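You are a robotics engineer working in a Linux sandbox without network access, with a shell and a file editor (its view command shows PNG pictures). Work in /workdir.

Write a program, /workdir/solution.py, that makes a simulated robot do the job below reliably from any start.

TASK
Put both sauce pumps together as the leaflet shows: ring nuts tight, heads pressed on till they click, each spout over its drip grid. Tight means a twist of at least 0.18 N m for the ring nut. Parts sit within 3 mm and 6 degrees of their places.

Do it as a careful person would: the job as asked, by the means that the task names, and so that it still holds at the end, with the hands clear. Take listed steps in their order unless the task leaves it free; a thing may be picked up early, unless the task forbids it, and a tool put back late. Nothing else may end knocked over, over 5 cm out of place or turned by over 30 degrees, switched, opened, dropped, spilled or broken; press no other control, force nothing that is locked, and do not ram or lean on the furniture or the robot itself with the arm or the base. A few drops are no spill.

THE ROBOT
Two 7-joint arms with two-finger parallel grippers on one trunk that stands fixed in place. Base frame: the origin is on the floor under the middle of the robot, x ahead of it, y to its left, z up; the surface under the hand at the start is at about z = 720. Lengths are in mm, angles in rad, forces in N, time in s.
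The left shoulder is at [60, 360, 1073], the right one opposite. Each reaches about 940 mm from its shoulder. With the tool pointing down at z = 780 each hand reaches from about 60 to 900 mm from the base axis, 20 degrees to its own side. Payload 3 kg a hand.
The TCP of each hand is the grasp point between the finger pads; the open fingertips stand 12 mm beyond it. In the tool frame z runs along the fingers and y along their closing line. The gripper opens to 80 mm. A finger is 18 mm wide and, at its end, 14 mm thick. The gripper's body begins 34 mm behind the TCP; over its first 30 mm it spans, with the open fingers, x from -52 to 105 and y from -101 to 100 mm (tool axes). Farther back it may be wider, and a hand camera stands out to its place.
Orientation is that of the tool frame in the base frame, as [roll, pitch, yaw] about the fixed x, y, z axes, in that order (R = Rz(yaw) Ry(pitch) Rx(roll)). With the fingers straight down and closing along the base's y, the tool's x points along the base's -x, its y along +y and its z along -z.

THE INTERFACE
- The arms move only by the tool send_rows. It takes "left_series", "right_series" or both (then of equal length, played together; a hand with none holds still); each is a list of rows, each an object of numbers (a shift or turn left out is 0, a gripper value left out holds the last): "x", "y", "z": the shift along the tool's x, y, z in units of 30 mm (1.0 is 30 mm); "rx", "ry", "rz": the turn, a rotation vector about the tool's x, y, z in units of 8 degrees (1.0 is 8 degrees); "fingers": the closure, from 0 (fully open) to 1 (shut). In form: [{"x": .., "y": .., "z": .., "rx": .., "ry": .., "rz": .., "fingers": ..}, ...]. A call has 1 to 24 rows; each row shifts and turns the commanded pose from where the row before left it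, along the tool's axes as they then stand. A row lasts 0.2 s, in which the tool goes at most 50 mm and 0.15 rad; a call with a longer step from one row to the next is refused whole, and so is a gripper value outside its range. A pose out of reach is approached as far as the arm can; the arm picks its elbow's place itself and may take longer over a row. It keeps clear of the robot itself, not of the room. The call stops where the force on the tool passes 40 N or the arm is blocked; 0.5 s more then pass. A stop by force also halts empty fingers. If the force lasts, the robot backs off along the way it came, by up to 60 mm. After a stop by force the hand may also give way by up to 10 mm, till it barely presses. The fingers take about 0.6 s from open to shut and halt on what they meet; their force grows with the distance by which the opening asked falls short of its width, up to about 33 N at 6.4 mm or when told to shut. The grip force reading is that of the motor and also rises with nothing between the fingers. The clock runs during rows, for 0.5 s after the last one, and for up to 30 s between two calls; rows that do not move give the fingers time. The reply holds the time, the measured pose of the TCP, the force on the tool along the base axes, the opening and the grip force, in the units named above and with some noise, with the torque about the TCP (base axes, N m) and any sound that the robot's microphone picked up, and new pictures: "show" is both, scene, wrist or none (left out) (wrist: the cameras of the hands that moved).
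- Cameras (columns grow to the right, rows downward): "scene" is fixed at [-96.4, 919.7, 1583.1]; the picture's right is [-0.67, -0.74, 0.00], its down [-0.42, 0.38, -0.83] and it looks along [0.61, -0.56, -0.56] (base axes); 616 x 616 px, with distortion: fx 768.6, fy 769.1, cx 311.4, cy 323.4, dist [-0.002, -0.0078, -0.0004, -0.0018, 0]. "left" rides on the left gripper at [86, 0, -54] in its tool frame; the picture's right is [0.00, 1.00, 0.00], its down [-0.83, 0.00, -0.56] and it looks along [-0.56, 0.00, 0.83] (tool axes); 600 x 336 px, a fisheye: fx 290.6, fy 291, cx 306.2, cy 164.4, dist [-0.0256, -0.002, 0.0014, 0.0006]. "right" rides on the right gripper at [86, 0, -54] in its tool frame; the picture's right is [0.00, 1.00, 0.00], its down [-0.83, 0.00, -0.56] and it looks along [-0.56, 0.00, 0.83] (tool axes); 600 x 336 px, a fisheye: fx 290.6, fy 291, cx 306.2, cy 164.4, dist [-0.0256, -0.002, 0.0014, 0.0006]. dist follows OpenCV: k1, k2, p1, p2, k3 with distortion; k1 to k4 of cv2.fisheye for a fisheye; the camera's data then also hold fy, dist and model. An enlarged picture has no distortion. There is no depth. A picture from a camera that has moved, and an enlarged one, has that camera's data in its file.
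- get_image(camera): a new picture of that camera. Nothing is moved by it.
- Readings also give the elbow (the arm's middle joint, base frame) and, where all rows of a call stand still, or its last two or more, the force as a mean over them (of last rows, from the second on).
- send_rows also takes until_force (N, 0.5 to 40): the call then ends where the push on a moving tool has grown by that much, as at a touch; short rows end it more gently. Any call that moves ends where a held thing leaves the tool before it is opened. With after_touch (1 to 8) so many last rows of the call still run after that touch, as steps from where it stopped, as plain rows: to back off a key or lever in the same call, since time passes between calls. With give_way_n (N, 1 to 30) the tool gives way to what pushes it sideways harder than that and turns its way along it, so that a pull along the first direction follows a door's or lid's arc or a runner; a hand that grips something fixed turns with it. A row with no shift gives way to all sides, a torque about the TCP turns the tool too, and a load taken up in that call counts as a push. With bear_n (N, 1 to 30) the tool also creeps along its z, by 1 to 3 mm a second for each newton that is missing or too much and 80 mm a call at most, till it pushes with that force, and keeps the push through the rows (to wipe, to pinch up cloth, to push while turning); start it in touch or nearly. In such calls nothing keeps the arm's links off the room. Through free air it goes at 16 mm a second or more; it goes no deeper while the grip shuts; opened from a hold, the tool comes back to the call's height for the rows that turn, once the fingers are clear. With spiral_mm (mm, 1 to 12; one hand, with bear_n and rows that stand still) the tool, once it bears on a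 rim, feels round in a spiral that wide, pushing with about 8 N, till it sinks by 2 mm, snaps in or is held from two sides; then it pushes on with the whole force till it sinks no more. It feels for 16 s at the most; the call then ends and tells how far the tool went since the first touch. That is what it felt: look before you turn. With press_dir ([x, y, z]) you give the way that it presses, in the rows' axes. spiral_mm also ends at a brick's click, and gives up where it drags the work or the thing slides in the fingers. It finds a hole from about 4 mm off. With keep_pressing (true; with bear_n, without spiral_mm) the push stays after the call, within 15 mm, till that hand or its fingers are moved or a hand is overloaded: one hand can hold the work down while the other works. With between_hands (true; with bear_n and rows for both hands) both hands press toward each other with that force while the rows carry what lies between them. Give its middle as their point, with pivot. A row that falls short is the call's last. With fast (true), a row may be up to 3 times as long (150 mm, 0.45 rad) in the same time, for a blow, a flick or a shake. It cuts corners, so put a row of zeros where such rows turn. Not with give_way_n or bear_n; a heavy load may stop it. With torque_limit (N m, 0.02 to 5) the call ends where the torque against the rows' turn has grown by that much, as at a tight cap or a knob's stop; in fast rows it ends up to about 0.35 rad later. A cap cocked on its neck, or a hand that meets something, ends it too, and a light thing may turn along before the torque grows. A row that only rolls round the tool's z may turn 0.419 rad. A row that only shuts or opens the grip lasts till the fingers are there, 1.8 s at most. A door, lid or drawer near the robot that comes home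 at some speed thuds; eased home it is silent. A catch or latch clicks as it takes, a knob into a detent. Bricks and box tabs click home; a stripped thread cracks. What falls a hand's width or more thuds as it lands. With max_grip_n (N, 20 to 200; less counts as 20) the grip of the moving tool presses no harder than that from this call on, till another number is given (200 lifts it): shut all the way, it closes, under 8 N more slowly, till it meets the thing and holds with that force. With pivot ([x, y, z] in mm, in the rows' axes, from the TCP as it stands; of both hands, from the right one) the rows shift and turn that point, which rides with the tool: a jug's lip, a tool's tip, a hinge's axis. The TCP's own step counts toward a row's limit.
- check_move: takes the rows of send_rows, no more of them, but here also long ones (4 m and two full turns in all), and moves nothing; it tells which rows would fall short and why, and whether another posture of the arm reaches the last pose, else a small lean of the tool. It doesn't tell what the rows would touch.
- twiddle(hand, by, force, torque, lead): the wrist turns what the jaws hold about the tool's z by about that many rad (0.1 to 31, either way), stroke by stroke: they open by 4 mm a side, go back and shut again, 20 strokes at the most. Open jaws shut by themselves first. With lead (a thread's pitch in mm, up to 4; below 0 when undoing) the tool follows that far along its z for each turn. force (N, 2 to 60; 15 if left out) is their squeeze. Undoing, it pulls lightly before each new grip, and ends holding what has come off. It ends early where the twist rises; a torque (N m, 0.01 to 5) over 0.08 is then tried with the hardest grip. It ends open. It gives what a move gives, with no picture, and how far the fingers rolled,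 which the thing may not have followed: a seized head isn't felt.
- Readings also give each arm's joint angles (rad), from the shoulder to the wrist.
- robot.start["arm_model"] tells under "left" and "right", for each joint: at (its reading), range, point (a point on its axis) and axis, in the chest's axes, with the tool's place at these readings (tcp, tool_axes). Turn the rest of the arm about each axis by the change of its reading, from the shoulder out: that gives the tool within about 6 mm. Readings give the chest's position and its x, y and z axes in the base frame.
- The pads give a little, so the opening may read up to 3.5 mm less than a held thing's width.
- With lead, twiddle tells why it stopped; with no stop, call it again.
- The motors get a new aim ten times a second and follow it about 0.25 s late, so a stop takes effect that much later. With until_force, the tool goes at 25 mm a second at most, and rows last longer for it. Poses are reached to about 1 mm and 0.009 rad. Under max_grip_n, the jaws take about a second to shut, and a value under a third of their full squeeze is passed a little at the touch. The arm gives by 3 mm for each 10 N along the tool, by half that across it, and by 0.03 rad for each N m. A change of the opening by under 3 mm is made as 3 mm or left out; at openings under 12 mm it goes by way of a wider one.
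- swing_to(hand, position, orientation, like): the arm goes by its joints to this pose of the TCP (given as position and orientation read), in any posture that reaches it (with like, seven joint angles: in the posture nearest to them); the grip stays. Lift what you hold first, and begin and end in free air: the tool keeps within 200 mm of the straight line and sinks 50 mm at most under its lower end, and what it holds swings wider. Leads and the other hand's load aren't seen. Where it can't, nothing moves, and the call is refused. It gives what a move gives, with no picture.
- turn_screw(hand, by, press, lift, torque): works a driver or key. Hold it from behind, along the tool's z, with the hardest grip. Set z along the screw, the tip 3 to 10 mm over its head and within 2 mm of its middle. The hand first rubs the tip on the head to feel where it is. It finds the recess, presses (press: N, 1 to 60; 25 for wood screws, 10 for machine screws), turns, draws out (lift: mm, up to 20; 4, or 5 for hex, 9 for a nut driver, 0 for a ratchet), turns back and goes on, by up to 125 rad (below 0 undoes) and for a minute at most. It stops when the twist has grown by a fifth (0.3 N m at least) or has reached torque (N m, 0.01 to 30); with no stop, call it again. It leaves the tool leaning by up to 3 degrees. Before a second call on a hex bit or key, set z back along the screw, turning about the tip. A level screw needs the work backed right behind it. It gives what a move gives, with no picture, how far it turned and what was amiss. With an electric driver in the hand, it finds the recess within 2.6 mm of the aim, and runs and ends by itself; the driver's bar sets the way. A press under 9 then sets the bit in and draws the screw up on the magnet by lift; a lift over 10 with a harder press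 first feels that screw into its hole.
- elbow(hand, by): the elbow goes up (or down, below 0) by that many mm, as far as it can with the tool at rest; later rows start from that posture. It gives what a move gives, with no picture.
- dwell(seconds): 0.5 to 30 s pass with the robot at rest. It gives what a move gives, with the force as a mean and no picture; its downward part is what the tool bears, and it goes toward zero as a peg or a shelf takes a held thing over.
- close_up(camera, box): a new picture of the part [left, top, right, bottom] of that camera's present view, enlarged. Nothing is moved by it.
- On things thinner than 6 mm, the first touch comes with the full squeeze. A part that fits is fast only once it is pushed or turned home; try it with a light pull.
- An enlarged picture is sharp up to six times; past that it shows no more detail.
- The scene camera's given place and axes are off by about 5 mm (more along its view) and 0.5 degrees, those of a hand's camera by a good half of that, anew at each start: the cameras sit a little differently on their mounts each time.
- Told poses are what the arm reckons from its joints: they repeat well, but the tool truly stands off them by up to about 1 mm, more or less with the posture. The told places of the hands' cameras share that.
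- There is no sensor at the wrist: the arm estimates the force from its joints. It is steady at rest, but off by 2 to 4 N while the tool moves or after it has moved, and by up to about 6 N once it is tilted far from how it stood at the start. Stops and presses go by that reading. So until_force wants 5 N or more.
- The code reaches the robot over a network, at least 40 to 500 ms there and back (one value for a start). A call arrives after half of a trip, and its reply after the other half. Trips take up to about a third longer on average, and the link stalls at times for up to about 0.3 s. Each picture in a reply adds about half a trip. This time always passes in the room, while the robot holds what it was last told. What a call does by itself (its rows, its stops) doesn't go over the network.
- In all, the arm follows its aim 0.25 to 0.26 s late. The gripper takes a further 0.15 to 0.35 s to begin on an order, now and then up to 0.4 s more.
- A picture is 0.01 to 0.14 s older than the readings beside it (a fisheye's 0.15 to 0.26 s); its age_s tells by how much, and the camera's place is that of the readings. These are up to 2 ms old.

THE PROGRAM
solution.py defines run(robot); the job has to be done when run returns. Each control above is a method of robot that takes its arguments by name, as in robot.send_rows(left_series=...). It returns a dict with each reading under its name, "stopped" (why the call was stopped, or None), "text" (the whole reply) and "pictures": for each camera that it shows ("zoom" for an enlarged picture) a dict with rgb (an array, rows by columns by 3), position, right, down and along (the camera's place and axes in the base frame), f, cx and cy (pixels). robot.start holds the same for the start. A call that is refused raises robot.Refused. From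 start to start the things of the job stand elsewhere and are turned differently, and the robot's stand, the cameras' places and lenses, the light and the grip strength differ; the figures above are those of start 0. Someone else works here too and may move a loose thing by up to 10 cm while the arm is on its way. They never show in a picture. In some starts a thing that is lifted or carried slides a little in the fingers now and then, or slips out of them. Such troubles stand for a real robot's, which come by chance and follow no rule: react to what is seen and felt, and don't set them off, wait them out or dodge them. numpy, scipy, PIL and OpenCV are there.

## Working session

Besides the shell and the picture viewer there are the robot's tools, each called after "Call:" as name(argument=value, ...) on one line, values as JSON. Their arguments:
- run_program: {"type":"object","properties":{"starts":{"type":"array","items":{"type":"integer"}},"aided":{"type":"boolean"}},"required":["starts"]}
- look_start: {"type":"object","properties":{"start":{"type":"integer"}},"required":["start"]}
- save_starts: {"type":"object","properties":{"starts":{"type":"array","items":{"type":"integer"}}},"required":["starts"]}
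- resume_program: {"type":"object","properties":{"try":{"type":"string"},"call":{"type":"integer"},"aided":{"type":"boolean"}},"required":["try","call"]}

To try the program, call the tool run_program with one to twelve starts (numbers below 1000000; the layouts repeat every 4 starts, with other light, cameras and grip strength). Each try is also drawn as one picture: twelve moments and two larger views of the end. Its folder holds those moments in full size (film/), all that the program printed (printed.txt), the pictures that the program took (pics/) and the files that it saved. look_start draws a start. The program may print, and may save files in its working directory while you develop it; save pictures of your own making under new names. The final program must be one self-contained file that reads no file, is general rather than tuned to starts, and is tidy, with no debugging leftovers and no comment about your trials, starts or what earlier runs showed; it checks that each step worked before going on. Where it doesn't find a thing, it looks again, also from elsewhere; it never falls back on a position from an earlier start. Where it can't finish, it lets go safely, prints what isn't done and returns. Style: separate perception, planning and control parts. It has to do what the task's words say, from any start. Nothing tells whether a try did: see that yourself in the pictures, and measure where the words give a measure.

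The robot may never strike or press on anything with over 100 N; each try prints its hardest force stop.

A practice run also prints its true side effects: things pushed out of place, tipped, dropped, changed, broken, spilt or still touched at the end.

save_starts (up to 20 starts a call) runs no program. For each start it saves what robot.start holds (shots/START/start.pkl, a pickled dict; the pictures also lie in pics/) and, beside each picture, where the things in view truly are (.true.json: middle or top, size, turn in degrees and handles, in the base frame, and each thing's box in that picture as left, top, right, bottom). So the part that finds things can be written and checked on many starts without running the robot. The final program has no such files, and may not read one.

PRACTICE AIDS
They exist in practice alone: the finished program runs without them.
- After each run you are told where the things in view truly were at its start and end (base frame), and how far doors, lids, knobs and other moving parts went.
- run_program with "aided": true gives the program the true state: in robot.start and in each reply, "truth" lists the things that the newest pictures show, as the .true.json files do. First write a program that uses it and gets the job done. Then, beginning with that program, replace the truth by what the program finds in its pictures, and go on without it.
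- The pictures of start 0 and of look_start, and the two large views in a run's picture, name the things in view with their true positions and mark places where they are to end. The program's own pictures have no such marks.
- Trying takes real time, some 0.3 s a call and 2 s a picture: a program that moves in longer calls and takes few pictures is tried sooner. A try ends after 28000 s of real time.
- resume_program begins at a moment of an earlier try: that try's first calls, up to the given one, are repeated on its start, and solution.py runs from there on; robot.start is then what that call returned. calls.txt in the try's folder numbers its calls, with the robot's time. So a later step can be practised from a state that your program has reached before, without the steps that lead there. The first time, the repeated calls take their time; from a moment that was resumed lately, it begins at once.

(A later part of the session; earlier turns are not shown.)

```bash
cd /workdir; cat src/d_scene.py
```

```text
# ======================================================================================
# PERCEPTION 2: finding the things on the bench and keeping track of them
# ======================================================================================

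BENCH_AREA, BENCH_Z = ((540, -260), (1000, 660)), 722.0
MAP_ORIGIN, MAP_SIZE, MAP_CELL = np.array([380.0, -440.0]), (380, 620), 2.0
CLUTTER_HEIGHT, MAT_THICKNESS = 110.0, 3.0
GOOD_MATCH, FIRM_MATCH, CLEAR_MATCH, DOUBT = 0.4, 0.52, 0.62, 0.1


class Part(Body):
    """A thing of some kind. Once it is fitted, it has a seat in the station's frame and rides on the station."""

    def __init__(self, kind, pose):
        super().__init__(kind.shape, pose)
        self.kind, self.seat = kind, np.zeros(3) if kind is STATION else None

    @property
    def fitted(self):
        return self.seat is not None

    @property
    def upright(self):
        return self.pose.lean < 45

    @property
    def period(self):
        """The turn about the upright (degrees) after which it looks the same; 0 if any will do."""
        return self.kind.period if self.upright else 360

    @property
    def crown(self):
        """The point over its middle that is level with its top."""
        return np.append(self.middle[:2], self.outline()[:, 2].max())

    def outline(self, low=-np.inf):
        """Points of the room on the part, from a height of its own upwards."""
        skin = self.shape.skin(5.0)
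        return self.pose.apply(skin[skin[:, 2] >= low])


def overlap(one, other):
    """Whether two bodies would fill the same room."""
    return any(b.shape.distance(b.pose.local(np.vstack([a.pose.apply(a.shape.skin(8.0)), a.middle]))).min() < -2.5
               for a, b in ((one, other), (other, one)))


def yaw_step(kind):
    """A turn (degrees) that moves the kind's rim by a few millimetres."""
    return 270 / (kind.shape.extent + np.linalg.norm(kind.shape.middle[:2]))


def settle_on_edges(part, views, others, reach):
    """Fits a part that stands within reach of where it is thought to, and returns the match."""
    height = part.pose.p[2]
    for step in [step for step in (3.0, 1.0) if step < reach]:
        shares = np.arange(-2, 3) * step / 4 if part.period else [0]
        search(part, views, others, lattice(reach, reach, 0, step=step), step,
               [about("z", share * yaw_step(part.kind)) for share in shares], part.middle)
        reach = step + 1
    refine(part, views, others, stiffness((5, 5, 0.5), (0.02, 0.02, 5 if part.period else 0.02)), pivot=part.middle)
    score = match(part, views, others)
    part.pose = part.pose.at_height(height)
    return score


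def lean_on_edges(part, views, others, floor):
    """Fits a part that may have come to rest askew, with its trunk above the floor, and returns the match."""
    sight, skin = unit(views[-1].camera.p - part.middle), part.shape.skin()
    trunk = skin[np.linalg.norm(skin[:, :2], axis=1) < 30]
    for tilt, step in ((7, 3.0), (2.5, 1.0)):
        turns = [rotation(np.radians(vector)) for vector in lattice(2 * tilt, 2 * tilt, 0, step=tilt)]
        search(part, views, others, lattice(*[3 * step] * 3, step=step), step, turns, part.middle)
        part.pose = part.pose.shifted(sight / sight[2] * max(floor - part.pose.apply(trunk)[:, 2].min(), 0))
    refine(part, views, others, stiffness((3, 3, 3), (3, 3, 3)), pivot=part.middle)
    return match(part, views, others) * (part.pose.apply(trunk)[:, 2].min() > floor - 2)


def sightings(kind, stance, views, others, places, tolerance=3.0):
    """Parts of this kind that the views show in that stance at any of the places, with their matches."""
    period, guesses = Part(kind, stance).period, []
    yaws = np.arange(0, period, 1.5 * yaw_step(kind)) if period else [0]
    if round(stance.lean) == 90:
        yaws = yaws[np.abs(yaws - 180) <= 90]
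    for other in others:
        places = places[other.shape.distance(other.pose.local(places + 5 * UP)) > 3]
    for pose in (Pose(R=about("z", yaw)) @ stance for yaw in yaws):
        left = places
        for point in pose.apply(kind.core):
            left = left[tint_share(views, kind.tint, left + point) > 0.3]
        tiles = np.unique(left // 60, axis=0, return_inverse=True)[1].ravel()
        for tile in (left[tiles == index] for index in np.unique(tiles)):
            guess = Part(kind, pose.shifted(tile.mean(0)))
            guesses.append((search(guess, views, [], tile - tile.mean(0), tolerance), guess))
    tried, found = [], []
    for _, guess in best_first(guesses):
        if len(tried) < 6 and not any(guess.pose.distance(pose) < 12 for pose in tried):
            if not any(overlap(guess, other) for other in others):
                tried.append(guess.pose)
                found.append((settle_on_edges(guess, views, others, 2 * tolerance), guess))
    return found


def best_first(found):
    return sorted(found, key=lambda pair: -pair[0])


def places_within(low, high, height, step=3.0):
    return np.append((np.add(low, high)) / 2, height) + lattice(*np.subtract(high, low) / 2, 0, step=step)


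def align_on_fingers(views, opening):
    """Shifts a camera's mount till the finger pads show where they are, and returns the match."""
    mount, shape = views[0].mount, pad_shape(opening)
    poses = [(view.tool, view.screens) for view in views]
    for view in views:
        view.tool, view.screens = Pose(), []
    pads = Body(shape, Pose())
    search(pads, views, [], lattice(12, 9, 12, step=0.75), 0.8)
    refine(pads, views, [], stiffness((9, 9, 9), (0.001,) * 3), reaches=(0.6, 0.4, 0.3))
    score = match(pads, views, [])
    for view, (tool, screens) in zip(views, poses):
        view.tool, view.screens = tool, screens
    mount.p = mount.p - pads.pose.p
    return score


def calibrate(parts, views, anchors, reaches):
    """Fits the parts' places, the mat's height and the cameras' mounts to all views at once.

    anchors are pairs of a mount and the pose that it is held near."""
    mounts = [mount for mount, _ in anchors]
    slot = {id(item): slice(6 * index, 6 * index + 6) for index, item in enumerate(mounts + views + parts)}
    size = 6 * len(slot) + 1
    for reach in reaches:
        matrix, pull = np.zeros((size, size)), np.zeros(size)
        priors = [(mount, stiffness((0.4,) * 3, (0.3,) * 3), offset_from(anchor, mount)) for mount, anchor in anchors]
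        priors += [(view, stiffness((0.4,) * 3, (0.04,) * 3), offset_from(view.screens[0].pose, view.tool))
                   for view in views]
        priors += [(part, stiffness((5, 5, 0.01), (0.001, 0.001, 5 if part.kind.period else 0.001)), np.zeros(6))
                   for part in parts]
        for item, prior, offset in priors:
            matrix[slot[id(item)], slot[id(item)]] += prior
            pull[slot[id(item)]] -= prior @ offset
        matrix[-1, -1] += 0.1
        for part, view in itertools.product(parts, views):
            points, gaps, directions, precision = view.misfit(part, parts, reach)
            by_hand = -leverage(points, directions, view.tool.p)
            rows = np.c_[leverage(points, directions, part.pose.p), by_hand,
                         by_hand @ np.kron(np.eye(2), view.tool.R), directions[:, 2]]
            columns = np.r_[slot[id(part)], slot[id(view)], slot[id(view.mount)], size - 1]
            matrix[np.ix_(columns, columns)] += rows.T @ (rows * precision[:, None])
            pull[columns] += rows.T @ (gaps * precision)
        step = np.linalg.solve(matrix, pull)
        for mount in mounts:
            moved = nudged(mount, step[slot[id(mount)]])
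            mount.p, mount.R = moved.p, moved.R
        for view in views:
            view.tool = nudged(view.tool, step[slot[id(view)]])
        for part in parts:
            part.pose = nudged(part.pose, step[slot[id(part)]]).raised(step[-1])


def map_cells(points):
    """The indices of the bench map's cells under the points."""
    cells = ((points[..., :2] - MAP_ORIGIN) / MAP_CELL + 0.5).astype(np.int32)
    return np.clip(cells[..., 0], 0, MAP_SIZE[0] - 1), np.clip(cells[..., 1], 0, MAP_SIZE[1] - 1)


def map_points(height):
    cells = np.indices(MAP_SIZE).reshape(2, -1).T
    return np.c_[MAP_ORIGIN + MAP_CELL * cells, np.full(len(cells), height)]


def map_ground(views, bodies, height):
    """The ground's heights without the known things: 0 on the bare mat, less beside it, a little more where
    something flat covers it, and much on coloured clutter beside it and on the leaflet's stand behind it."""
    points = map_points(height)
    coarse = points.reshape(*MAP_SIZE, 3)[::2, ::2]

    def shares(tint):
        share = tint_share(views, tint, coarse.reshape(-1, 3), bodies).reshape(coarse.shape[:2])
        return np.kron(share, np.ones((2, 2)))

    mat, gaudy = shares("mat"), shares("gaudy")
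    regions, _ = ndimage.label(ndimage.binary_opening(mat > 0.4, iterations=3))
    sizes = np.bincount(regions.ravel())[1:]
    cells = np.argwhere(np.isin(regions, 1 + np.flatnonzero(sizes > 0.1 * sizes.max())))
    outline = np.zeros(MAP_SIZE, np.uint8)
    cv2.fillConvexPoly(outline, cv2.boxPoints(cv2.minAreaRect(cells[:, ::-1].astype(np.float32))).astype(np.int32), 1)
    covered = ndimage.binary_opening((mat >= 0) & (mat < 0.3), iterations=3)
    ground = np.where(outline > 0, 0.5 * covered, -1.0)
    gaudy[:cells[:, 0].min()] = 0
    clutter = ndimage.binary_opening(gaudy > 0.5, iterations=4) & ~ndimage.binary_dilation(outline, iterations=10)
    ground[ndimage.binary_dilation(clutter, iterations=4)] = CLUTTER_HEIGHT
    behind = (np.arange(MAP_SIZE[0]) - cells[:, 0].max()) * MAP_CELL - 45
    return np.where(behind[:, None] > 0, np.maximum(ground, 4 * behind[:, None]), ground)


class Scene:
    """What is known of the bench: the station, the parts, the cups in which the balls wait, and the ground.

    astray tells that the station may have been moved; mistaken are the parts that were not where they seemed to be;
    mishaps are the tool's poses at which something has gone wrong."""

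    def __init__(self):
        self.station, self.parts, self.cups, self.ground = None, [], [], None
        self.last_seen, self.astray, self.mistaken, self.mishaps = None, False, [], []

    @property
    def height(self):
        return BENCH_Z if self.station is None else self.station.pose.p[2]

    @property
    def area(self):
        """The corners of the mat with a border round it."""
        mat = MAP_ORIGIN + MAP_CELL * np.argwhere(self.ground == 0)
        return mat.min(0) - 25, mat.max(0) + 45

    def bodies(self, *without):
        return [body for body in [self.station] + self.parts + self.cups if body is not None and body not in without]

    def heights(self, bodies, ground):
        """A map of how high above the mat the bodies stand on that ground."""
        heights = ground.copy()
        for body in bodies:
            points = body.pose.apply(body.shape.skin(1.4))
            np.maximum.at(heights, map_cells(points), points[:, 2] - self.height)
        return heights

    def loose(self, kind):
        return [part for part in self.parts if part.kind is kind and not part.fitted]

    def missing(self):
        """The kinds of which not all are known, with how many."""
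        counts = [(kind, count - sum(part.kind is kind for part in self.parts)) for kind, count in INVENTORY]
        return [(STATION, 1)] * self.astray + [(kind, count) for kind, count in counts if count > 0]

    def forget(self, part):
        """Takes note that the station or a part has gone from its place."""
        self.last_seen = np.append(part.pose.p[:2], self.height)
        if part is self.station:
            self.astray = True
        else:
            self.parts.remove(part)
            self.mistaken.append(part)

    def plausible(self, part, score):
        """Whether a part is clear of the others and of clutter, and not where one has seemed to be time and again.

        A part that shows clearly may have pushed loose ones aside."""
        doubts = sum(other.kind is part.kind and other.pose.distance(part.pose) < 8 for other in self.mistaken)
        movable = [other for other in self.parts if not other.fitted and other.kind is not part.kind]
        others = self.bodies(*movable) if score > CLEAR_MATCH else self.bodies()
        clear = self.ground[map_cells(part.middle)] < 1 and not any(overlap(part, other) for other in others)
        return doubts < 2 and clear

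    def find_station(self, views, low, high):
        loose = [part for part in self.parts if not part.fitted]
        found = best_first(sightings(STATION, Pose(), views, loose, places_within(low, high, self.height, 6.0), 5.0))
        if found and found[0][0] > GOOD_MATCH:
            self.station = self.station or found[0][1]
            self.put(self.station, found[0][1].pose)
            self.astray = False

    def fallen(self, kind, views, low, high):
        """Sightings of a kind of part in any stance: on the mat, leaning on another part, or on the station.

        The less likely its place, the better it has to match."""
        fixed = [self.station] + [part for part in self.parts if part.fitted]
        places, found = places_within(low, high, self.height), []
        ledges = self.heights(fixed, np.zeros(MAP_SIZE))[map_cells(places)]
        perches = (places + ledges[:, None] * UP)[(ledges > 0) & (ledges < STATION_TOP + 8)]
        for stance in kind.stances:
            found += [(score - 0.15, part) for score, part in sightings(kind, stance, views, self.bodies(), perches)]
            found += sightings(kind, stance, views, self.bodies(), places[ledges == 0])
        if not any(score > CLEAR_MATCH for score, _ in found):
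            for stance in kind.stances:
                for _, part in sightings(kind, stance, views, fixed + self.loose(kind), places[ledges == 0]):
                    found.append((lean_on_edges(part, views, self.bodies(), self.height - MAT_THICKNESS) - 0.1, part))
        for score, part in best_first(found)[:3]: note("sighting", part, views[-1], self.bodies(), part.pose, score)  #dev
        return found

    def admit(self, found, doubt=0.0):
        """Adds those of the sighted parts that are missing, if their matches leave no such doubt."""
        for score, part in best_first(found):
            if part.kind in dict(self.missing()) and score > part.kind.sure + doubt and self.plausible(part, score):
                self.parts.append(part)
                if part.kind is BALL and abs(part.pose.p[2] - self.height - BALL.stand) < 0.5:
                    self.cups.append(Body(BALL_CUP, part.pose))

    def recover(self, views, low, high):
        """Adds what has gone missing and shows beyond doubt between two corners, and returns all sightings."""
        if self.astray:
            self.find_station(views, low, high)
        if self.astray:
            return []
        found = [pair for kind, _ in self.missing() for pair in self.fallen(kind, views, low, high)]
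        self.admit(found, DOUBT)
        return found

    def discover(self, views, anchors):
        """Finds the station and the parts in views of the whole bench, and calibrates the cameras on them."""
        if self.station is None:
            self.find_station(views, *BENCH_AREA)
            if self.station is None:
                return
            calibrate([self.station], views, anchors, (4, 3, 2, 1.5, 1))
            self.ground = map_ground(views, self.bodies(), self.height)
        for kind in [kind for kind, _ in INVENTORY] * 2:
            if kind in dict(self.missing()):
                places = places_within(*self.area, self.height)
                self.admit(sightings(kind, kind.stances[0], views, self.bodies(), places))
        calibrate([self.station] + self.parts, views, anchors, (1.5, 1, 0.8))
        self.ground = map_ground(views, self.bodies(), self.height)

    def label_tint(self, views, side):
        """The colour of the label on that side of the station."""
        points = [(LABEL_X, side * WELL_Y + y, LABEL_Z + z) for y in (-30, 0, 30) for z in (-14, 14)]
        return max(SAUCE_TINTS, key=lambda tint: tint_share(views, tint, self.station.pose.apply(points)).mean())

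    def put(self, part, pose):
        """Gives a part a new pose; all that is fitted to the station goes along with it."""
        motion, part.pose = pose @ part.pose.inverse(), pose
        for rider in [other for other in self.parts if other.fitted and part is self.station]:
            rider.pose = motion @ rider.pose


# ======================================================================================
# PERCEPTION 3: close looks at parts in the hand and on the station
# ======================================================================================


def fit_held(body, view, others, reach, spin):
    """Fits a held body that may have slid and swung between the pads by up to reach, and returns the match."""
    tool, anchor = view.tool, body.pose
    axes = np.c_[np.cross(tool.R[:, 1], anchor.axis), tool.R[:, 1], anchor.axis]
    if not reach:
        refine(body, [view], others, stiffness((1.5, 0.7, 1.0), (0.3, 0.7, spin), axes), anchor, tool.p)
        return match(body, [view], others)
    for step in (3.0, 1.0):
        swings = np.arange(-int(reach / step), int(reach / step) + 1) * step / max(body.shape.extent * 1.5, 30)
        search(body, [view], others, lattice(reach, 1, reach, step=step) @ tool.R.T, step,
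               [rotation(tool.R[:, 1] * angle) for angle in swings], tool.p)
        reach = step + 0.1
    prior = stiffness((8, 0.7, 8), (0.5, 10, 2 * spin), axes)
    refine(body, [view], others, prior, anchor, tool.p, reaches=(0.8, 0.6, 0.4, 0.3, 0.3))
    return match(body, [view], others)


def find_in_hand(part, view, others, reach):
    """Fits a held part and returns the match. It counts as having slid only if the view is clear about that."""
    trials = []
    for shape, slide in itertools.product(part.kind.looks or [part.shape], (0, reach)):
        body = Body(shape, part.pose)
        score = fit_held(body, view, others, slide, 2 if part.kind.period else 0.01)
        if not slide or score > FIRM_MATCH:
            trials.append((score - 0.1 * bool(slide), body.pose))
    score, part.pose = max(trials, key=lambda trial: trial[0])
    return score


def refit(part, views, scene, reach):
    """The pose at which views show the station or a part fitted to it, within reach of the known one, and the match."""
    others, trials, step = scene.bodies(part), [], 1.2 if part.kind is STATION else 0.8
    prior = stiffness((reach / 2, reach / 2, 0.7), (0.02, 0.02, 60 / part.shape.extent if part.kind.period else 0.02))
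    for afar in {False, reach > 2}:
        probe = Body(part.shape, part.pose)
        if afar:
            search(probe, views, others, lattice(reach, reach, 0, step=step), step)
        refine(probe, views, others, prior, part.pose, reaches=(1.5 * step, step, 0.5, 0.35, 0.3))
        trials.append((match(probe, views, others) - 0.03 * afar, probe.pose))
    score, pose = max(trials, key=lambda trial: trial[0])
    return pose, score


def find_near(part, place, view, others):
    """Fits a part that may be a centimetre off its place and askew, and returns the match."""
    trials, top = [], place.apply(part.shape.height * UP)
    for stages in ([(1.6, 0.8)], [(8, 1.6), (1.2, 0.6)]):
        part.pose = place
        for reach, step in stages:
            shares = np.arange(-3, 4) * step / 3 if part.period else [0]
            search(part, [view], others, lattice(reach, reach, reach, step=step), step,
                   [about("z", share * yaw_step(part.kind)) for share in shares])
        refine(part, [view], others, stiffness((3, 3, 3), (2, 2, 5 if part.period else 0.02)), place, top)
        trials.append((match(part, [view], others) - 0.03 * len(trials), part.pose))
    score, part.pose = max(trials, key=lambda trial: trial[0])
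    return score


def find_standing(part, view, scene, reach):
    """Fits a part that stands on the mat, or else beside it or askew on its edge, and returns the match."""
    others = scene.bodies()
    trials = [(settle_on_edges(part, [view], others, reach), part.pose)]
    if trials[0][0] < 0.75:
        trials.append((lean_on_edges(part, [view], others, scene.height - MAT_THICKNESS) - 0.15, part.pose))
    score, part.pose = max(trials, key=lambda trial: trial[0])
    return score


def sits_at(part, place, view):
    """Whether a part is at its place; a view tells less along its line of sight than across it."""
    top = part.shape.height * UP
    offset, sight = part.pose.apply(top) - place.apply(top), unit(part.middle - view.camera.p)
    along = offset @ sight
    note("offset", offset.round(1), "across %.1f along %.1f yaw %.1f lean %.1f" % (np.linalg.norm(offset - along * sight), along, wrap(part.pose.yaw - place.yaw), part.pose.lean))  #dev
    straight = abs(wrap(part.pose.yaw - place.yaw)) < 3 and part.pose.lean < 4
    return straight and np.linalg.norm(offset - along * sight) < 2.5 and abs(along) < 6


def seen_in_bore(barrel, view, image, radius, heights):
    """An image's median over what the view shows of some rings in the barrel; not a number if it shows none."""
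    rings = barrel.pose.apply(np.vstack([along_ring(z * UP, radius, *np.eye(3)[:2], 1.0, 1)[:, :3] for z in heights]))
    shown = rings[view.sees(rings, [barrel])]
    return np.median(sample(image, view.project(shown))) if len(shown) else math.nan


def holds_ball(barrel, view):
    """Whether the ball covers the valve's hole, which else shows much lighter than the bore's floor round it."""
    hole, floor = (seen_in_bore(barrel, view, view.rgb.mean(2) + 1, radius, [4]) for radius in (2, 10.5))
    note("hole %.2f" % (hole / floor))  #dev
    return hole < 1.3 * floor


def holds_spring(barrel, view):
    """Whether the spring's coils make the bore look ribbed below the smooth wall of its upper part."""
    ribbing = np.sqrt(np.linalg.norm(view.slant, axis=2))
    coils = seen_in_bore(barrel, view, ribbing, 11.7, range(40, 57))
    wall = seen_in_bore(barrel, view, ribbing, 12.6, range(64, 80))
    note("coil %.2f" % (coils / wall))  #dev
    return coils > 1.25 * wall
```

```bash
cd /workdir; cat src/e_planning.py
```

```text
# ======================================================================================
# PLANNING 1: the leaflet
# ======================================================================================


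@dataclass(eq=False)
class Step:
    """A step of the leaflet. Its heights are those of the part's foot above the station's."""

    name: str
    kinds: dict          # the kind of part for each sauce
    guide: str           # what the part is lined up on
    datum: str           # what its place is checked against
    mouth: float         # where it begins to go in or on
    stop: float          # how far the hand takes it down
    rest: float          # where it ends
    lands: bool = True   # whether it is felt to land at the stop; if not, it is let fall from there
    fastened: bool = False
    x: float = WELL_X


def either(kind):
    return dict.fromkeys(SAUCE_TINTS, kind)


LEAFLET = [Step("drip grid", either(GRID), "station", "station", 15, 11, 8, lands=False, x=SEAT_X),
           Step("lid", either(LID), "station", "station", 92, 85, 85),
           Step("barrel", either(BARREL), "lid", "lid", 116, 36, 36),
           Step("ball", either(BALL), "barrel", "barrel", 128, 128, 38, lands=False),
           Step("spring", either(SPRING), "barrel", "barrel", 128, 99, 43, lands=False),
           Step("plunger", PLUNGERS, "barrel", "barrel", 128, 96, 93, lands=False),
           Step("ring nut", either(NUT), "plunger", "lid", 171, 114, 106.5, fastened=True),
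           Step("collar", either(COLLAR), "plunger", "ring nut", 171, 132.5, 132.5),
           Step("head", HEADS, "plunger", "ring nut", 171, 165.5, 157.5, fastened=True)]


class Pump:
    """One side of the station, with the colour of its sauce, the parts fitted there so far and the steps yet to do."""

    def __init__(self, station, side, tint):
        self.side, self.tint, self.parts, self.to_do = side, tint, {"station": station}, list(LEAFLET)

    def seat(self, step, height):
        return np.array([step.x, self.side * WELL_Y, height])

    def pose(self, step, height, base):
        """The pose of a step's part at a height, facing the station's front, reckoned from a part that is fitted."""
        turn = base.pose.R if base.kind is STATION else self.parts["station"].pose.R
        return Pose(base.pose.p + turn @ (self.seat(step, height) - base.seat), turn @ about("z", 180))


# ======================================================================================
# PLANNING 2: reach, clearance, grasps, viewpoints and places to hand a part over
# ======================================================================================

FINGER_PLAY = 5.0
YAW_STEP = 10
TRANSFER_COST = 4.0
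FITTING_CARE = 1.5
SWING_SAG = 65.0
CARRY_GAP, CARRY_HEIGHT = 20.0, 30.0
WRIST_RADIUS = 55.0
BETWEEN_ARMS = (640, 0)


def tool_rotation(yaw, tilt):
    """Fingers down; a positive tilt points them along the yaw and lowers the camera."""
    return about("z", yaw) @ about("y", -tilt) @ np.diag([-1.0, 1.0, -1.0])


def placed(points, positions, rotations):
    """The points of a body at each of many poses."""
    return np.matmul(points.astype(np.float32), rotations.astype(np.float32).transpose(0, 2, 1)) + positions[:, None]


class Arm:
    """Where an arm reaches and in which posture, from the robot's model of it."""

    def __init__(self, start, side):
        model = start["arm_model"][side]
        joints = np.array(model["point"], float)
        hand, spindle = model["tcp"] - joints[5], np.array(model["axis"][6])
        self.sign = 1 if side == "left" else -1
        self.shoulder = start["chest position"] + joints[1] @ np.array(start["chest axes"])
        self.upper, self.fore = np.linalg.norm(joints[3] - joints[1]), np.linalg.norm(joints[5] - joints[3])
        self.length, self.offset = abs(hand @ spindle), np.linalg.norm(np.cross(hand, spindle))
        self.ranges = np.degrees(model["range"])

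    def wrist(self, positions, rotations):
        """The wrist's place from the shoulder, and the last joint's angle (degrees)."""
        axis, back = rotations[..., 2], -rotations[..., 0]
        flange = positions - self.length * axis - self.shoulder
        outward = unit(flange - (flange * axis).sum(-1, keepdims=True) * axis)
        twist = self.sign * np.degrees(np.arctan2((np.cross(back, outward) * axis).sum(-1), (back * outward).sum(-1)))
        middle = self.ranges[6].mean()
        return flange - self.offset * outward, middle + wrap(twist - middle)

    def underside(self, positions, rotations):
        """For each of many poses, points under the wrist and the end of the forearm."""
        wrist = self.wrist(positions, rotations)[0]
        across = unit(np.cross(rotations[..., 2], wrist))
        points = [wrist + side * across - back * unit(wrist)
                  for side in range(-90, 91, 30) for back in (-30, 10, 50, 110)]
        return self.shoulder + np.stack(points, -2) - WRIST_RADIUS * UP

    def slack(self, positions, rotations):
        """How far (mm) the arm is from being stretched straight."""
        return self.upper + self.fore - np.linalg.norm(self.wrist(positions, rotations)[0], axis=-1)

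    def joints(self, positions, rotations):
        """Joint angles (degrees) near those that reach the poses with the elbow up."""
        wrist, twist = self.wrist(positions, rotations)
        distance = np.linalg.norm(wrist, axis=-1)
        span = np.clip(distance, abs(self.upper - self.fore) + 1, self.upper + self.fore - 1)
        at_shoulder = np.arccos((self.upper ** 2 + span ** 2 - self.fore ** 2) / (2 * self.upper * span))
        at_elbow = np.arccos((self.upper ** 2 + self.fore ** 2 - span ** 2) / (2 * self.upper * self.fore))
        lean = np.arccos(wrist[..., 2] / distance) - at_shoulder - 0.255
        bend = math.pi - at_elbow + 0.467
        tilt = np.arctan2((rotations[..., 2] * unit(wrist * [1, 1, 0])).sum(-1), -rotations[..., 2, 2])
        heading, none = -self.sign * np.arctan2(wrist[..., 1], wrist[..., 0]), np.zeros_like(lean)
        nod = math.pi - lean - bend - tilt
        return np.degrees(np.stack([heading, lean, none, bend, none, nod, np.radians(twist)], -1))

    def strain(self, positions, rotations, rise=0.0):
        """The cost of tool poses, and of rising from them; infinite beyond reach."""
        slack = np.minimum(self.slack(positions, rotations), self.slack(positions + rise * UP, rotations))
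        joints = self.joints(positions, rotations)
        spare = np.minimum(joints - self.ranges[:, 0], self.ranges[:, 1] - joints)[..., 5:].min(-1)
        cost = (20 / np.maximum(slack, 1)) ** 2 + (joints[..., 6] / 130) ** 2 + (12 / np.maximum(spare, 1)) ** 2
        return np.where((slack > 4) & (spare > 10), cost, np.inf)

    def within_reach(self, pose):
        """The pose, drawn in towards the shoulder as far as needed."""
        while self.slack(pose.p, pose.R) < 4:
            pose = pose.shifted(2 * unit((self.shoulder - pose.p) * [1, 1, 0]))
        return pose

    def halfway(self, start, end):
        """An upright pose between two others, on the way round that the last joint has to take."""
        twist = np.mean([self.wrist(pose.p, pose.R)[1] for pose in (start, end)])
        poses = [Pose((start.p + end.p) / 2 + 40 * UP, tool_rotation(yaw, 0)) for yaw in range(0, 360, YAW_STEP)]
        return self.within_reach(min(poses, key=lambda pose: abs(self.wrist(pose.p, pose.R)[1] - twist)))


class Relief:
    """Distances from whatever stands on the bench, each thing taken as solid from its top down."""

    LAYER, LAYERS, FAR = 2.0, 120, 60

    def __init__(self, scene, *without):
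        self.base, self.heights = scene.height, scene.heights(scene.bodies(*without), scene.ground)
        self.top = self.base + self.heights[self.heights > scene.ground].max(initial=CLUTTER_HEIGHT)
        self.mishaps = scene.mishaps

    def distances(self):
        """Layer by layer, the distances sideways and in any direction."""
        beside, around = [], []
        for layer in range(self.LAYERS):
            free = (self.heights <= layer * self.LAYER).astype(np.uint8)
            gaps = (cv2.distanceTransform(free, cv2.DIST_L2, 3) - 0.5) * MAP_CELL
            beside.append(np.clip(gaps, 0, self.FAR if layer else 0).astype(np.uint8))
            around.append(np.minimum(beside[-1], around[-1] + int(self.LAYER)) if layer else beside[-1])
        return np.array(beside), np.array(around)

    def clearance(self, points, sideways=False):
        """The smallest distance of each row of points."""
        layers = np.clip((points[..., 2] - self.base) / self.LAYER + 0.45, 0, self.LAYERS - 1).astype(np.int32)
        return self.distances[0 if sideways else 1][(layers, *map_cells(points))].min(-1).astype(float)

    def crowding(self, arm, positions, rotations, opening):
        """The cost of hand poses for their nearness to things; infinite if they would touch."""
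        fingers = self.clearance(placed(finger_shape(round(opening)).skin(6.0), positions, rotations), sideways=True)
        palm = self.clearance(placed(PALM.skin(11.0), positions, rotations))
        wrist = self.clearance(arm.underside(positions, rotations))
        cost = sum((wanted / np.maximum(gap, 0.1)) ** 2 for gap, wanted in ((fingers, 5), (palm, 10), (wrist, 25)))
        return np.where((fingers >= 2) & (palm >= 4) & (wrist >= 15), cost, np.inf)

    def hiding(self, point, eyes):
        """For each eye, how much (0 to 1) the things round a point stand in the way of seeing it."""
        rays = point + unit(eyes - point)[:, None] * np.arange(24, 130, 4)[:, None]
        return np.clip(1 - self.clearance(rays) / 15, 0, 1)

    def reserve(self, points):
        """Marks the mat under and round the points as taken."""
        taken = np.zeros(MAP_SIZE, bool)
        taken[map_cells(points)] = True
        self.heights[ndimage.binary_dilation(taken, iterations=12) & (self.heights <= 0)] = 0.5


class Grasps:
    """The ways to hold a kind of part, as tool poses in its frame, in rows of one yaw each.

    Parts are held by their tops; one that has toppled can also be held low, at its waist."""

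    def __init__(self, kind):
        self.kind, flat = kind, len(kind.widths) > 1
        self.yaw_step = 90 if flat else YAW_STEP
        yaws, offsets = np.arange(0, 360, self.yaw_step), (0, -5, 5, -10, 10) if flat else (0, -4, 4, -7, 7, -10, 10)
        tilts = [(tilt, False) for tilt in range(-60, 61, 5)]
        tilts += list(itertools.product((-90, -75, 75, 90), (False, True))) * bool(kind.lying)
        ways = [(yaw, tilt, low, offset) for yaw, (tilt, low), offset in itertools.product(yaws, tilts, offsets)]
        self.rows, self.rotations = len(yaws), np.array([tool_rotation(yaw, tilt) for yaw, tilt, _, _ in ways])
        yaws, tilts, low, offsets = np.array(ways).T
        self.widths = np.where(low, kind.waist or kind.widths[0], np.array(kind.widths)[yaws // 90 % len(kind.widths)])
        heading, lean = np.radians(yaws), np.radians(np.abs(tilts))
        heights = kind.floor + FINGERTIP * np.cos(lean) + kind.ledge * np.sin(lean) - low * kind.shape.height / 2
        self.positions = np.c_[offsets * np.cos(heading), offsets * np.sin(heading), heights]
        self.costs, shortfall = (tilts / 30) ** 2 + (offsets / (10 if flat else 7)) ** 2, -offsets * np.sign(tilts)
        self.costs[(shortfall < 0) | (shortfall > 4 + np.abs(tilts) * (0.4 if flat else 0.1))] = np.inf
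        for width in np.unique(self.widths):
            fingers = [finger_shape(round(width + 2 * play)).skin(8.0) for play in (2, FINGER_PLAY)]
            hand = np.vstack(fingers + [PALM.skin(20.0)])
            hand = hand[np.linalg.norm(hand, axis=1) < 130]
            which = np.flatnonzero(np.isfinite(self.costs) & (self.widths == width))
            touching = kind.shape.distance(placed(hand, self.positions[which], self.rotations[which])).min(1) < 1.5
            self.costs[which[touching]] = np.inf

    @staticmethod
    @functools.lru_cache(maxsize=None)
    def of(kind):
        return Grasps(kind)

    def pose(self, index):
        return Pose(self.positions[index], self.rotations[index])

    def site_costs(self, arm, pose, relief, wanted=True):
        """The cost of each grasp with the part at this pose."""
        pose = pose.at_height(max(pose.p[2], relief.base))
        positions, rotations = pose.apply(self.positions), pose.R @ self.rotations
        allowed = np.isfinite(self.costs) & wanted & (rotations[:, 2, 2] < -0.45)
        costs = np.where(allowed, arm.strain(positions, rotations, rise=90), np.inf)
        for width in np.unique(self.widths):
            which = np.flatnonzero(np.isfinite(costs) & (self.widths == width))
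            costs[which] += relief.crowding(arm, positions[which], rotations[which], width + 2 * FINGER_PLAY)
            costs[which] += 4 * relief.hiding(Part(self.kind, pose).crown, positions[which] + rotations[which] @ LENS)
        for mishap in relief.mishaps:
            near = np.linalg.norm(positions - mishap.p, axis=1) < 40
            costs += 4 * near * np.exp((np.einsum("nij,ij->n", rotations, mishap.R) - 3) / 0.15)
        return costs

    def blindness(self):
        """The cost of each grasp for having what is under the part at the picture's border, or behind the part."""
        lenses = self.positions + self.rotations @ LENS
        sights = np.einsum("ni,nij->nj", -8 * UP - lenses, self.rotations)
        angles = np.degrees(np.arctan2(-sights[:, 0], sights[:, 2]))
        aside = np.hypot(lenses[:, 0], lenses[:, 1]) - self.kind.shape.skin()[:, 1].max()
        return (np.maximum(20 - angles, 0) / 4) ** 2 + (np.maximum(35 - aside, 0) / 10) ** 2

    def fitting_costs(self, arm, goal, relief):
        """The cost of each grasp with the part at its goal, over the whole stroke if it is screwed down there."""
        costs = FITTING_CARE * self.site_costs(arm, goal.pose, relief).reshape(self.rows, -1)
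        stroke = [np.roll(costs, turn, 0) for turn in range(self.kind.stroke // self.yaw_step + 1)]
        return np.max(stroke, axis=0).ravel() + self.blindness()

    def turns(self):
        """By how many rows the part can be turned and look the same."""
        return range(0, self.rows, max(self.kind.period // self.yaw_step, 1))

    def best_turn(self, costs):
        """For each grasp, the least of the costs over the turns that leave the part looking the same."""
        rolled = np.array([np.roll(costs.reshape(self.rows, -1), -turn, 0).ravel() for turn in self.turns()])
        return rolled.min(0), np.array(self.turns())[rolled.argmin(0)] * self.yaw_step


def depth_of_grasp(part, tool):
    """How far below a part's top the fingertips are."""
    return part.crown[2] - tool.apply(finger_shape(round(part.kind.widths[0])).skin(10.0))[:, 2].min()


# A goal is where a part is to go, with the fitted parts that the hand need not avoid there.
Goal = namedtuple("Goal", "pose passed")
Transfer = namedtuple("Transfer", "cost hand part grasp width goal")


def plan_transfer(hand, part, source_costs, goal, goal_costs):
    """The best way for a hand to take a part to a goal, given what each grasp costs at either end."""
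    grasps = Grasps.of(part.kind)
    goal_costs, turns = grasps.best_turn(goal_costs)
    costs = source_costs + goal_costs + grasps.costs
    best = int(costs.argmin())
    turned = goal @ Pose(R=about("z", turns[best]))
    return Transfer(costs[best], hand, part, grasps.pose(best), grasps.widths[best], turned)


def plan_to_spot(hand, part, costs, spot, relief):
    """The best transfer between a spot on the mat and a place where the grasps have these costs."""
    grasps = Grasps.of(part.kind)
    wanted = np.isfinite(grasps.best_turn(costs)[0])
    return plan_transfer(hand, part, costs, spot, grasps.site_costs(hand.arm, spot, relief, wanted))


def cheapest(transfers):
    return min(transfers, key=lambda transfer: transfer.cost, default=None)


def route_cost(route):
    return sum(transfer.cost for transfer in route) + TRANSFER_COST * (len(route) - 1)


def free_spots(kind, relief, count, stance=Pose()):
    """Poses on the bare mat with room for a part in that stance, spread out; roomy ones between the arms come first."""
    skin, spots = stance.apply(kind.shape.skin(5.0)), []
    bare = ndimage.distance_transform_edt(relief.heights == 0) * MAP_CELL
    level = ndimage.distance_transform_edt(relief.heights <= 0) * MAP_CELL
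    borne = (level if kind is LID else bare) > 3
    places = map_points(relief.base).reshape(*MAP_SIZE, 3)[::2, ::2][bare[::2, ::2] > 8 + 0.12 * kind.shape.extent]
    for yaw in (150, 180, 210) if stance.lean else range(0, kind.period, 15) if kind.period else [0]:
        turned = skin @ about("z", yaw).T
        foot = turned[skin[:, 2] < 0.5][::3]
        left = places[borne[map_cells(places[:, None] + foot)].all(1)]
        room = relief.clearance(left[:, None] + turned[::4] + 2 * UP, sideways=True)
        worth = np.minimum(room, 45) - 0.05 * np.linalg.norm(left[:, :2] - BETWEEN_ARMS, axis=1)
        pose = Pose(R=about("z", yaw)) @ stance
        spots += [(value, pose.shifted(place)) for value, place, gap in zip(worth, left, room) if gap >= 4]
    chosen = []
    for _, spot in best_first(spots):
        if len(chosen) < count and all(spot.distance(other) > 25 for other in chosen):
            chosen.append(spot)
    return chosen


def plan_route(hands, part, goal, relief):
    """The transfers that take a part to its goal: one, or two with a new grip on the mat between them."""
    grasps = Grasps.of(part.kind)
    sources = {hand: grasps.site_costs(hand.arm, part.pose, relief) for hand in hands}
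    arrivals = {hand: grasps.fitting_costs(hand.arm, goal, relief) for hand in hands}
    route = [cheapest(plan_transfer(hand, part, sources[hand], goal.pose, arrivals[hand]) for hand in hands)]
    finisher = min(hands, key=lambda hand: arrivals[hand].min())
    least = min((costs + grasps.costs).min() for costs in sources.values()) + (arrivals[finisher] + grasps.costs).min()
    if least + TRANSFER_COST + 1 < route_cost(route):
        for spot in free_spots(part.kind, relief, 12):
            first = cheapest(plan_to_spot(hand, part, sources[hand], spot, relief) for hand in hands)
            if first.cost + TRANSFER_COST < route_cost(route):
                second = plan_to_spot(finisher, part, arrivals[finisher], spot, relief)
                route = min(route, [first, second], key=route_cost)
    return route


def plan_any_route(hands, part, goal, relief):
    """A route that, if need be, begins by laying a toppled part down with its top towards the robot."""
    route = plan_route(hands, part, goal, relief)
    if route_cost(route) > 8 * TRANSFER_COST and not part.upright:
        sources = {hand: Grasps.of(part.kind).site_costs(hand.arm, part.pose, relief) for hand in hands}
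        for spot in free_spots(part.kind, relief, 3, part.kind.stances[-1]):
            first = cheapest(plan_to_spot(hand, part, sources[hand], spot, relief) for hand in hands)
            if first.cost < route_cost(route):
                route = min(route, [first] + plan_route(hands, Part(part.kind, spot), goal, relief), key=route_cost)
    return route


def plan_aside(hands, scene, neighbour, route):
    """A transfer that sets a part down out of the way of a route."""
    grasps, relief = Grasps.of(neighbour.kind), Relief(scene, neighbour)
    for transfer in route:
        relief.reserve(transfer.goal.apply(transfer.part.shape.skin(5.0)))
        for pose in (transfer.part.pose, transfer.goal):
            tool = pose @ transfer.grasp
            limb = np.vstack([tool.apply(PALM.skin(11.0)), transfer.hand.arm.underside(tool.p, tool.R) - 30 * UP])
            relief.reserve(limb[limb[:, 2] < neighbour.crown[2] + 15])
    sources = {hand: grasps.site_costs(hand.arm, neighbour.pose, relief) for hand in hands}
    return cheapest(plan_to_spot(hand, neighbour, sources[hand], spot, relief)
                    for spot in free_spots(neighbour.kind, relief, 6) for hand in hands)


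def plan_move(hands, scene, part, goal):
    """The transfers that take a part to its goal, after any that set hindering neighbours aside.

    Their cost is infinite if there is no way."""
    route = plan_any_route(hands, part, goal, Relief(scene, part, *goal.passed))
    loose = [other for other in scene.parts if other is not part and not other.fitted and not other.kind.stand]
    loose.sort(key=lambda other: min(other.pose.distance(part.pose), other.pose.distance(goal.pose)))
    for group in [[other] for other in loose[:5]] + [loose[:2], loose[:4]]:
        if route_cost(route) > (3 + len(group)) * TRANSFER_COST:
            freed = plan_any_route(hands, part, goal, Relief(scene, part, *group, *goal.passed))
            if route_cost(freed) + len(group) * (TRANSFER_COST + 1) < route_cost(route):
                asides = [plan_aside(hands, scene, neighbour, freed) for neighbour in group]
                route = min(route, asides + freed, key=route_cost) if all(asides) else route
    return route


def hand_cost(hand, tool, relief):
    """The cost of one pose of a hand that is about to let go."""
    crowding = relief.crowding(hand.arm, tool.p[None], tool.R[None], hand.gape)[0]
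    return float(hand.arm.strain(tool.p, tool.R, rise=60) + crowding)


def plan_put_back(hand, scene, origin):
    """Where to stand the load as it now lies in the hand: where it came from, or on a free spot."""
    kind, relief = hand.load.kind, Relief(scene, hand.load)
    spots = [origin] + ([] if kind.stand else free_spots(kind, relief, 6))
    goals = [spot @ Pose(R=about("z", yaw)) for spot in spots for yaw in range(0, 360, kind.period or 20)]
    return min(goals, key=lambda goal: hand_cost(hand, hand.holding(goal), relief) + goal.distance(origin) / 100
               + goal.angle(origin) / 100)


@functools.lru_cache(maxsize=None)
def looking_poses():
    """Tool poses about a point that have it in the camera's picture, with the directions and lengths of their sight."""
    positions, rotations, sights, spans = [], [], [], []
    for yaw, tilt in itertools.product(range(0, 360, YAW_STEP), range(-40, 21, 10)):
        turn = tool_rotation(yaw, tilt)
        for angle, span in itertools.product(np.radians([20, 30, 40]), (150, 190, 240, 300, 380)):
            sight = turn @ [-math.sin(angle), 0, math.cos(angle)]
            positions.append(-span * sight - turn @ LENS)
            rotations.append(turn)
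            sights.append(sight)
            spans.append(span)
    return np.array(positions), np.array(rotations), np.array(sights), np.array(spans)


def plan_look(arm, point, relief, like, slant=30.0, span=190, avoid=(), hang=FINGERTIP):
    """A tool pose that sees a point from about that slant and span, and not along the sights to avoid.

    like is the rotation that it should keep near to."""
    offsets, rotations, sights, spans = looking_poses()
    positions = point + offsets
    slants = np.degrees(np.arccos(np.minimum(-sights[:, 2], 1)))
    turn = np.degrees(np.arccos(np.clip((np.einsum("nij,ij->n", rotations, like) - 1) / 2, -1, 1)))
    costs = arm.strain(positions, rotations) + (np.log(spans / span) / 0.4) ** 2 + turn / 30
    costs += ((slants - slant) / (3 + slant / 2)) ** 2
    for sight in avoid:
        costs += 25 * np.exp((sights @ sight - 1) / 0.08)
    costs[positions[:, 2] - hang < relief.base + TALLEST_PART + 10] = np.inf
    best = np.argsort(costs)[:400]
    hand = np.vstack([finger_shape(round(FULL_OPENING)).skin(10.0), PALM.skin(20.0)])
    room = relief.clearance(placed(hand, positions[best], rotations[best]) - (hang - FINGERTIP) * UP)
    room = np.minimum(room, relief.clearance(arm.underside(positions[best], rotations[best])))
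    surface = np.append(point[:2], max(point[2], relief.base + relief.heights[map_cells(point)]))
    costs = costs[best] + np.where(room < 20, np.inf, 0) + 12 * relief.hiding(surface, surface - sights[best])
    index = best[costs.argmin()]
    return Pose(positions[index], rotations[index]) if np.isfinite(costs.min()) else None


def sweep(start, end, turn, bow):
    """Poses from start to end that turn by so many degrees about the upright and bow sideways by so much."""
    unturned, side = end.turned(about("z", -turn), end.p), np.cross(UP, unit((end.p - start.p) * [1, 1, 0]))
    count = math.ceil(max((start.distance(end) + abs(bow)) / 24, (abs(turn) + start.angle(unturned)) / 6, 1))
    poses = [(share, start.towards(unturned, share)) for share in np.linspace(0, 1, count + 1)]
    return [pose.turned(about("z", share * turn), pose.p).shifted(4 * share * (1 - share) * bow * side)
            for share, pose in poses]


def plan_carry(arm, relief, start, end, points):
    """The poses by which a loaded hand that fills the points keeps low and over the bare mat; none if it cannot."""
    tops = ndimage.maximum_filter(relief.heights, int(2 * CARRY_GAP / MAP_CELL) + 1)
    littered = ndimage.distance_transform_edt((relief.heights >= 0) & (relief.heights < 1)) * MAP_CELL < 35
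    least, ways = relief.base + np.maximum(tops + CARRY_GAP, CARRY_HEIGHT), [(np.inf, [])]
    turn = wrap(end.yaw - start.yaw)
    for turn, bow in itertools.product((turn, turn - math.copysign(360, turn)), range(-120, 121, 30)):
        poses = sweep(start, end, turn, bow)
        positions, rotations = np.array([pose.p for pose in poses]), np.array([pose.R for pose in poses])
        cloud = np.hstack([placed(points, positions, rotations), arm.underside(positions, rotations)])
        heights = positions[:, 2] + (least[map_cells(cloud)] - cloud[..., 2]).max(1)
        heights[[0, -1]] = np.maximum(heights[[0, -1]], [start.p[2], end.p[2]])
        apart = np.abs(np.subtract.outer(*[np.arange(len(poses))] * 2))
        positions[:, 2] = (heights - 25 * np.maximum(apart - 1, 0)).max(1)
        jumps = np.abs(np.diff(arm.wrist(positions, rotations)[1])).max() > 30
        if np.isfinite(arm.strain(positions, rotations)).all() and not jumps:
            cells = map_cells(positions)
            hazard = 4 * littered[cells].sum() + 8 * (relief.heights[cells] < 0).sum()
            cost = positions[:, 2].mean() + 2 * len(poses) + hazard
            ways.append((cost, [Pose(*pose) for pose in zip(positions, rotations)] + [end]))
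    return min(ways, key=lambda way: way[0])[1]


def plan_way(arm, relief, start, end, points):
    """The two poses between which a hand that fills the points has to swing on its way; none if it can go straight."""
    poses = [start.towards(end, share) for share in np.linspace(0, 1, 12)]
    cloud = np.array([pose.apply(points) for pose in poses])
    if start.distance(end) < 200 and start.angle(end) < 50:
        room = relief.clearance(cloud)
        if room.min() >= min(15, max(min(room[0], room[-1]) - 1, 4)):
            return []
    height = relief.top + SWING_SAG + max(pose.p[2] - held[:, 2].min() for pose, held in zip(poses, cloud))
    return [arm.within_reach(pose.raised(max(height - pose.p[2], 0))) for pose in (start, end)]
```

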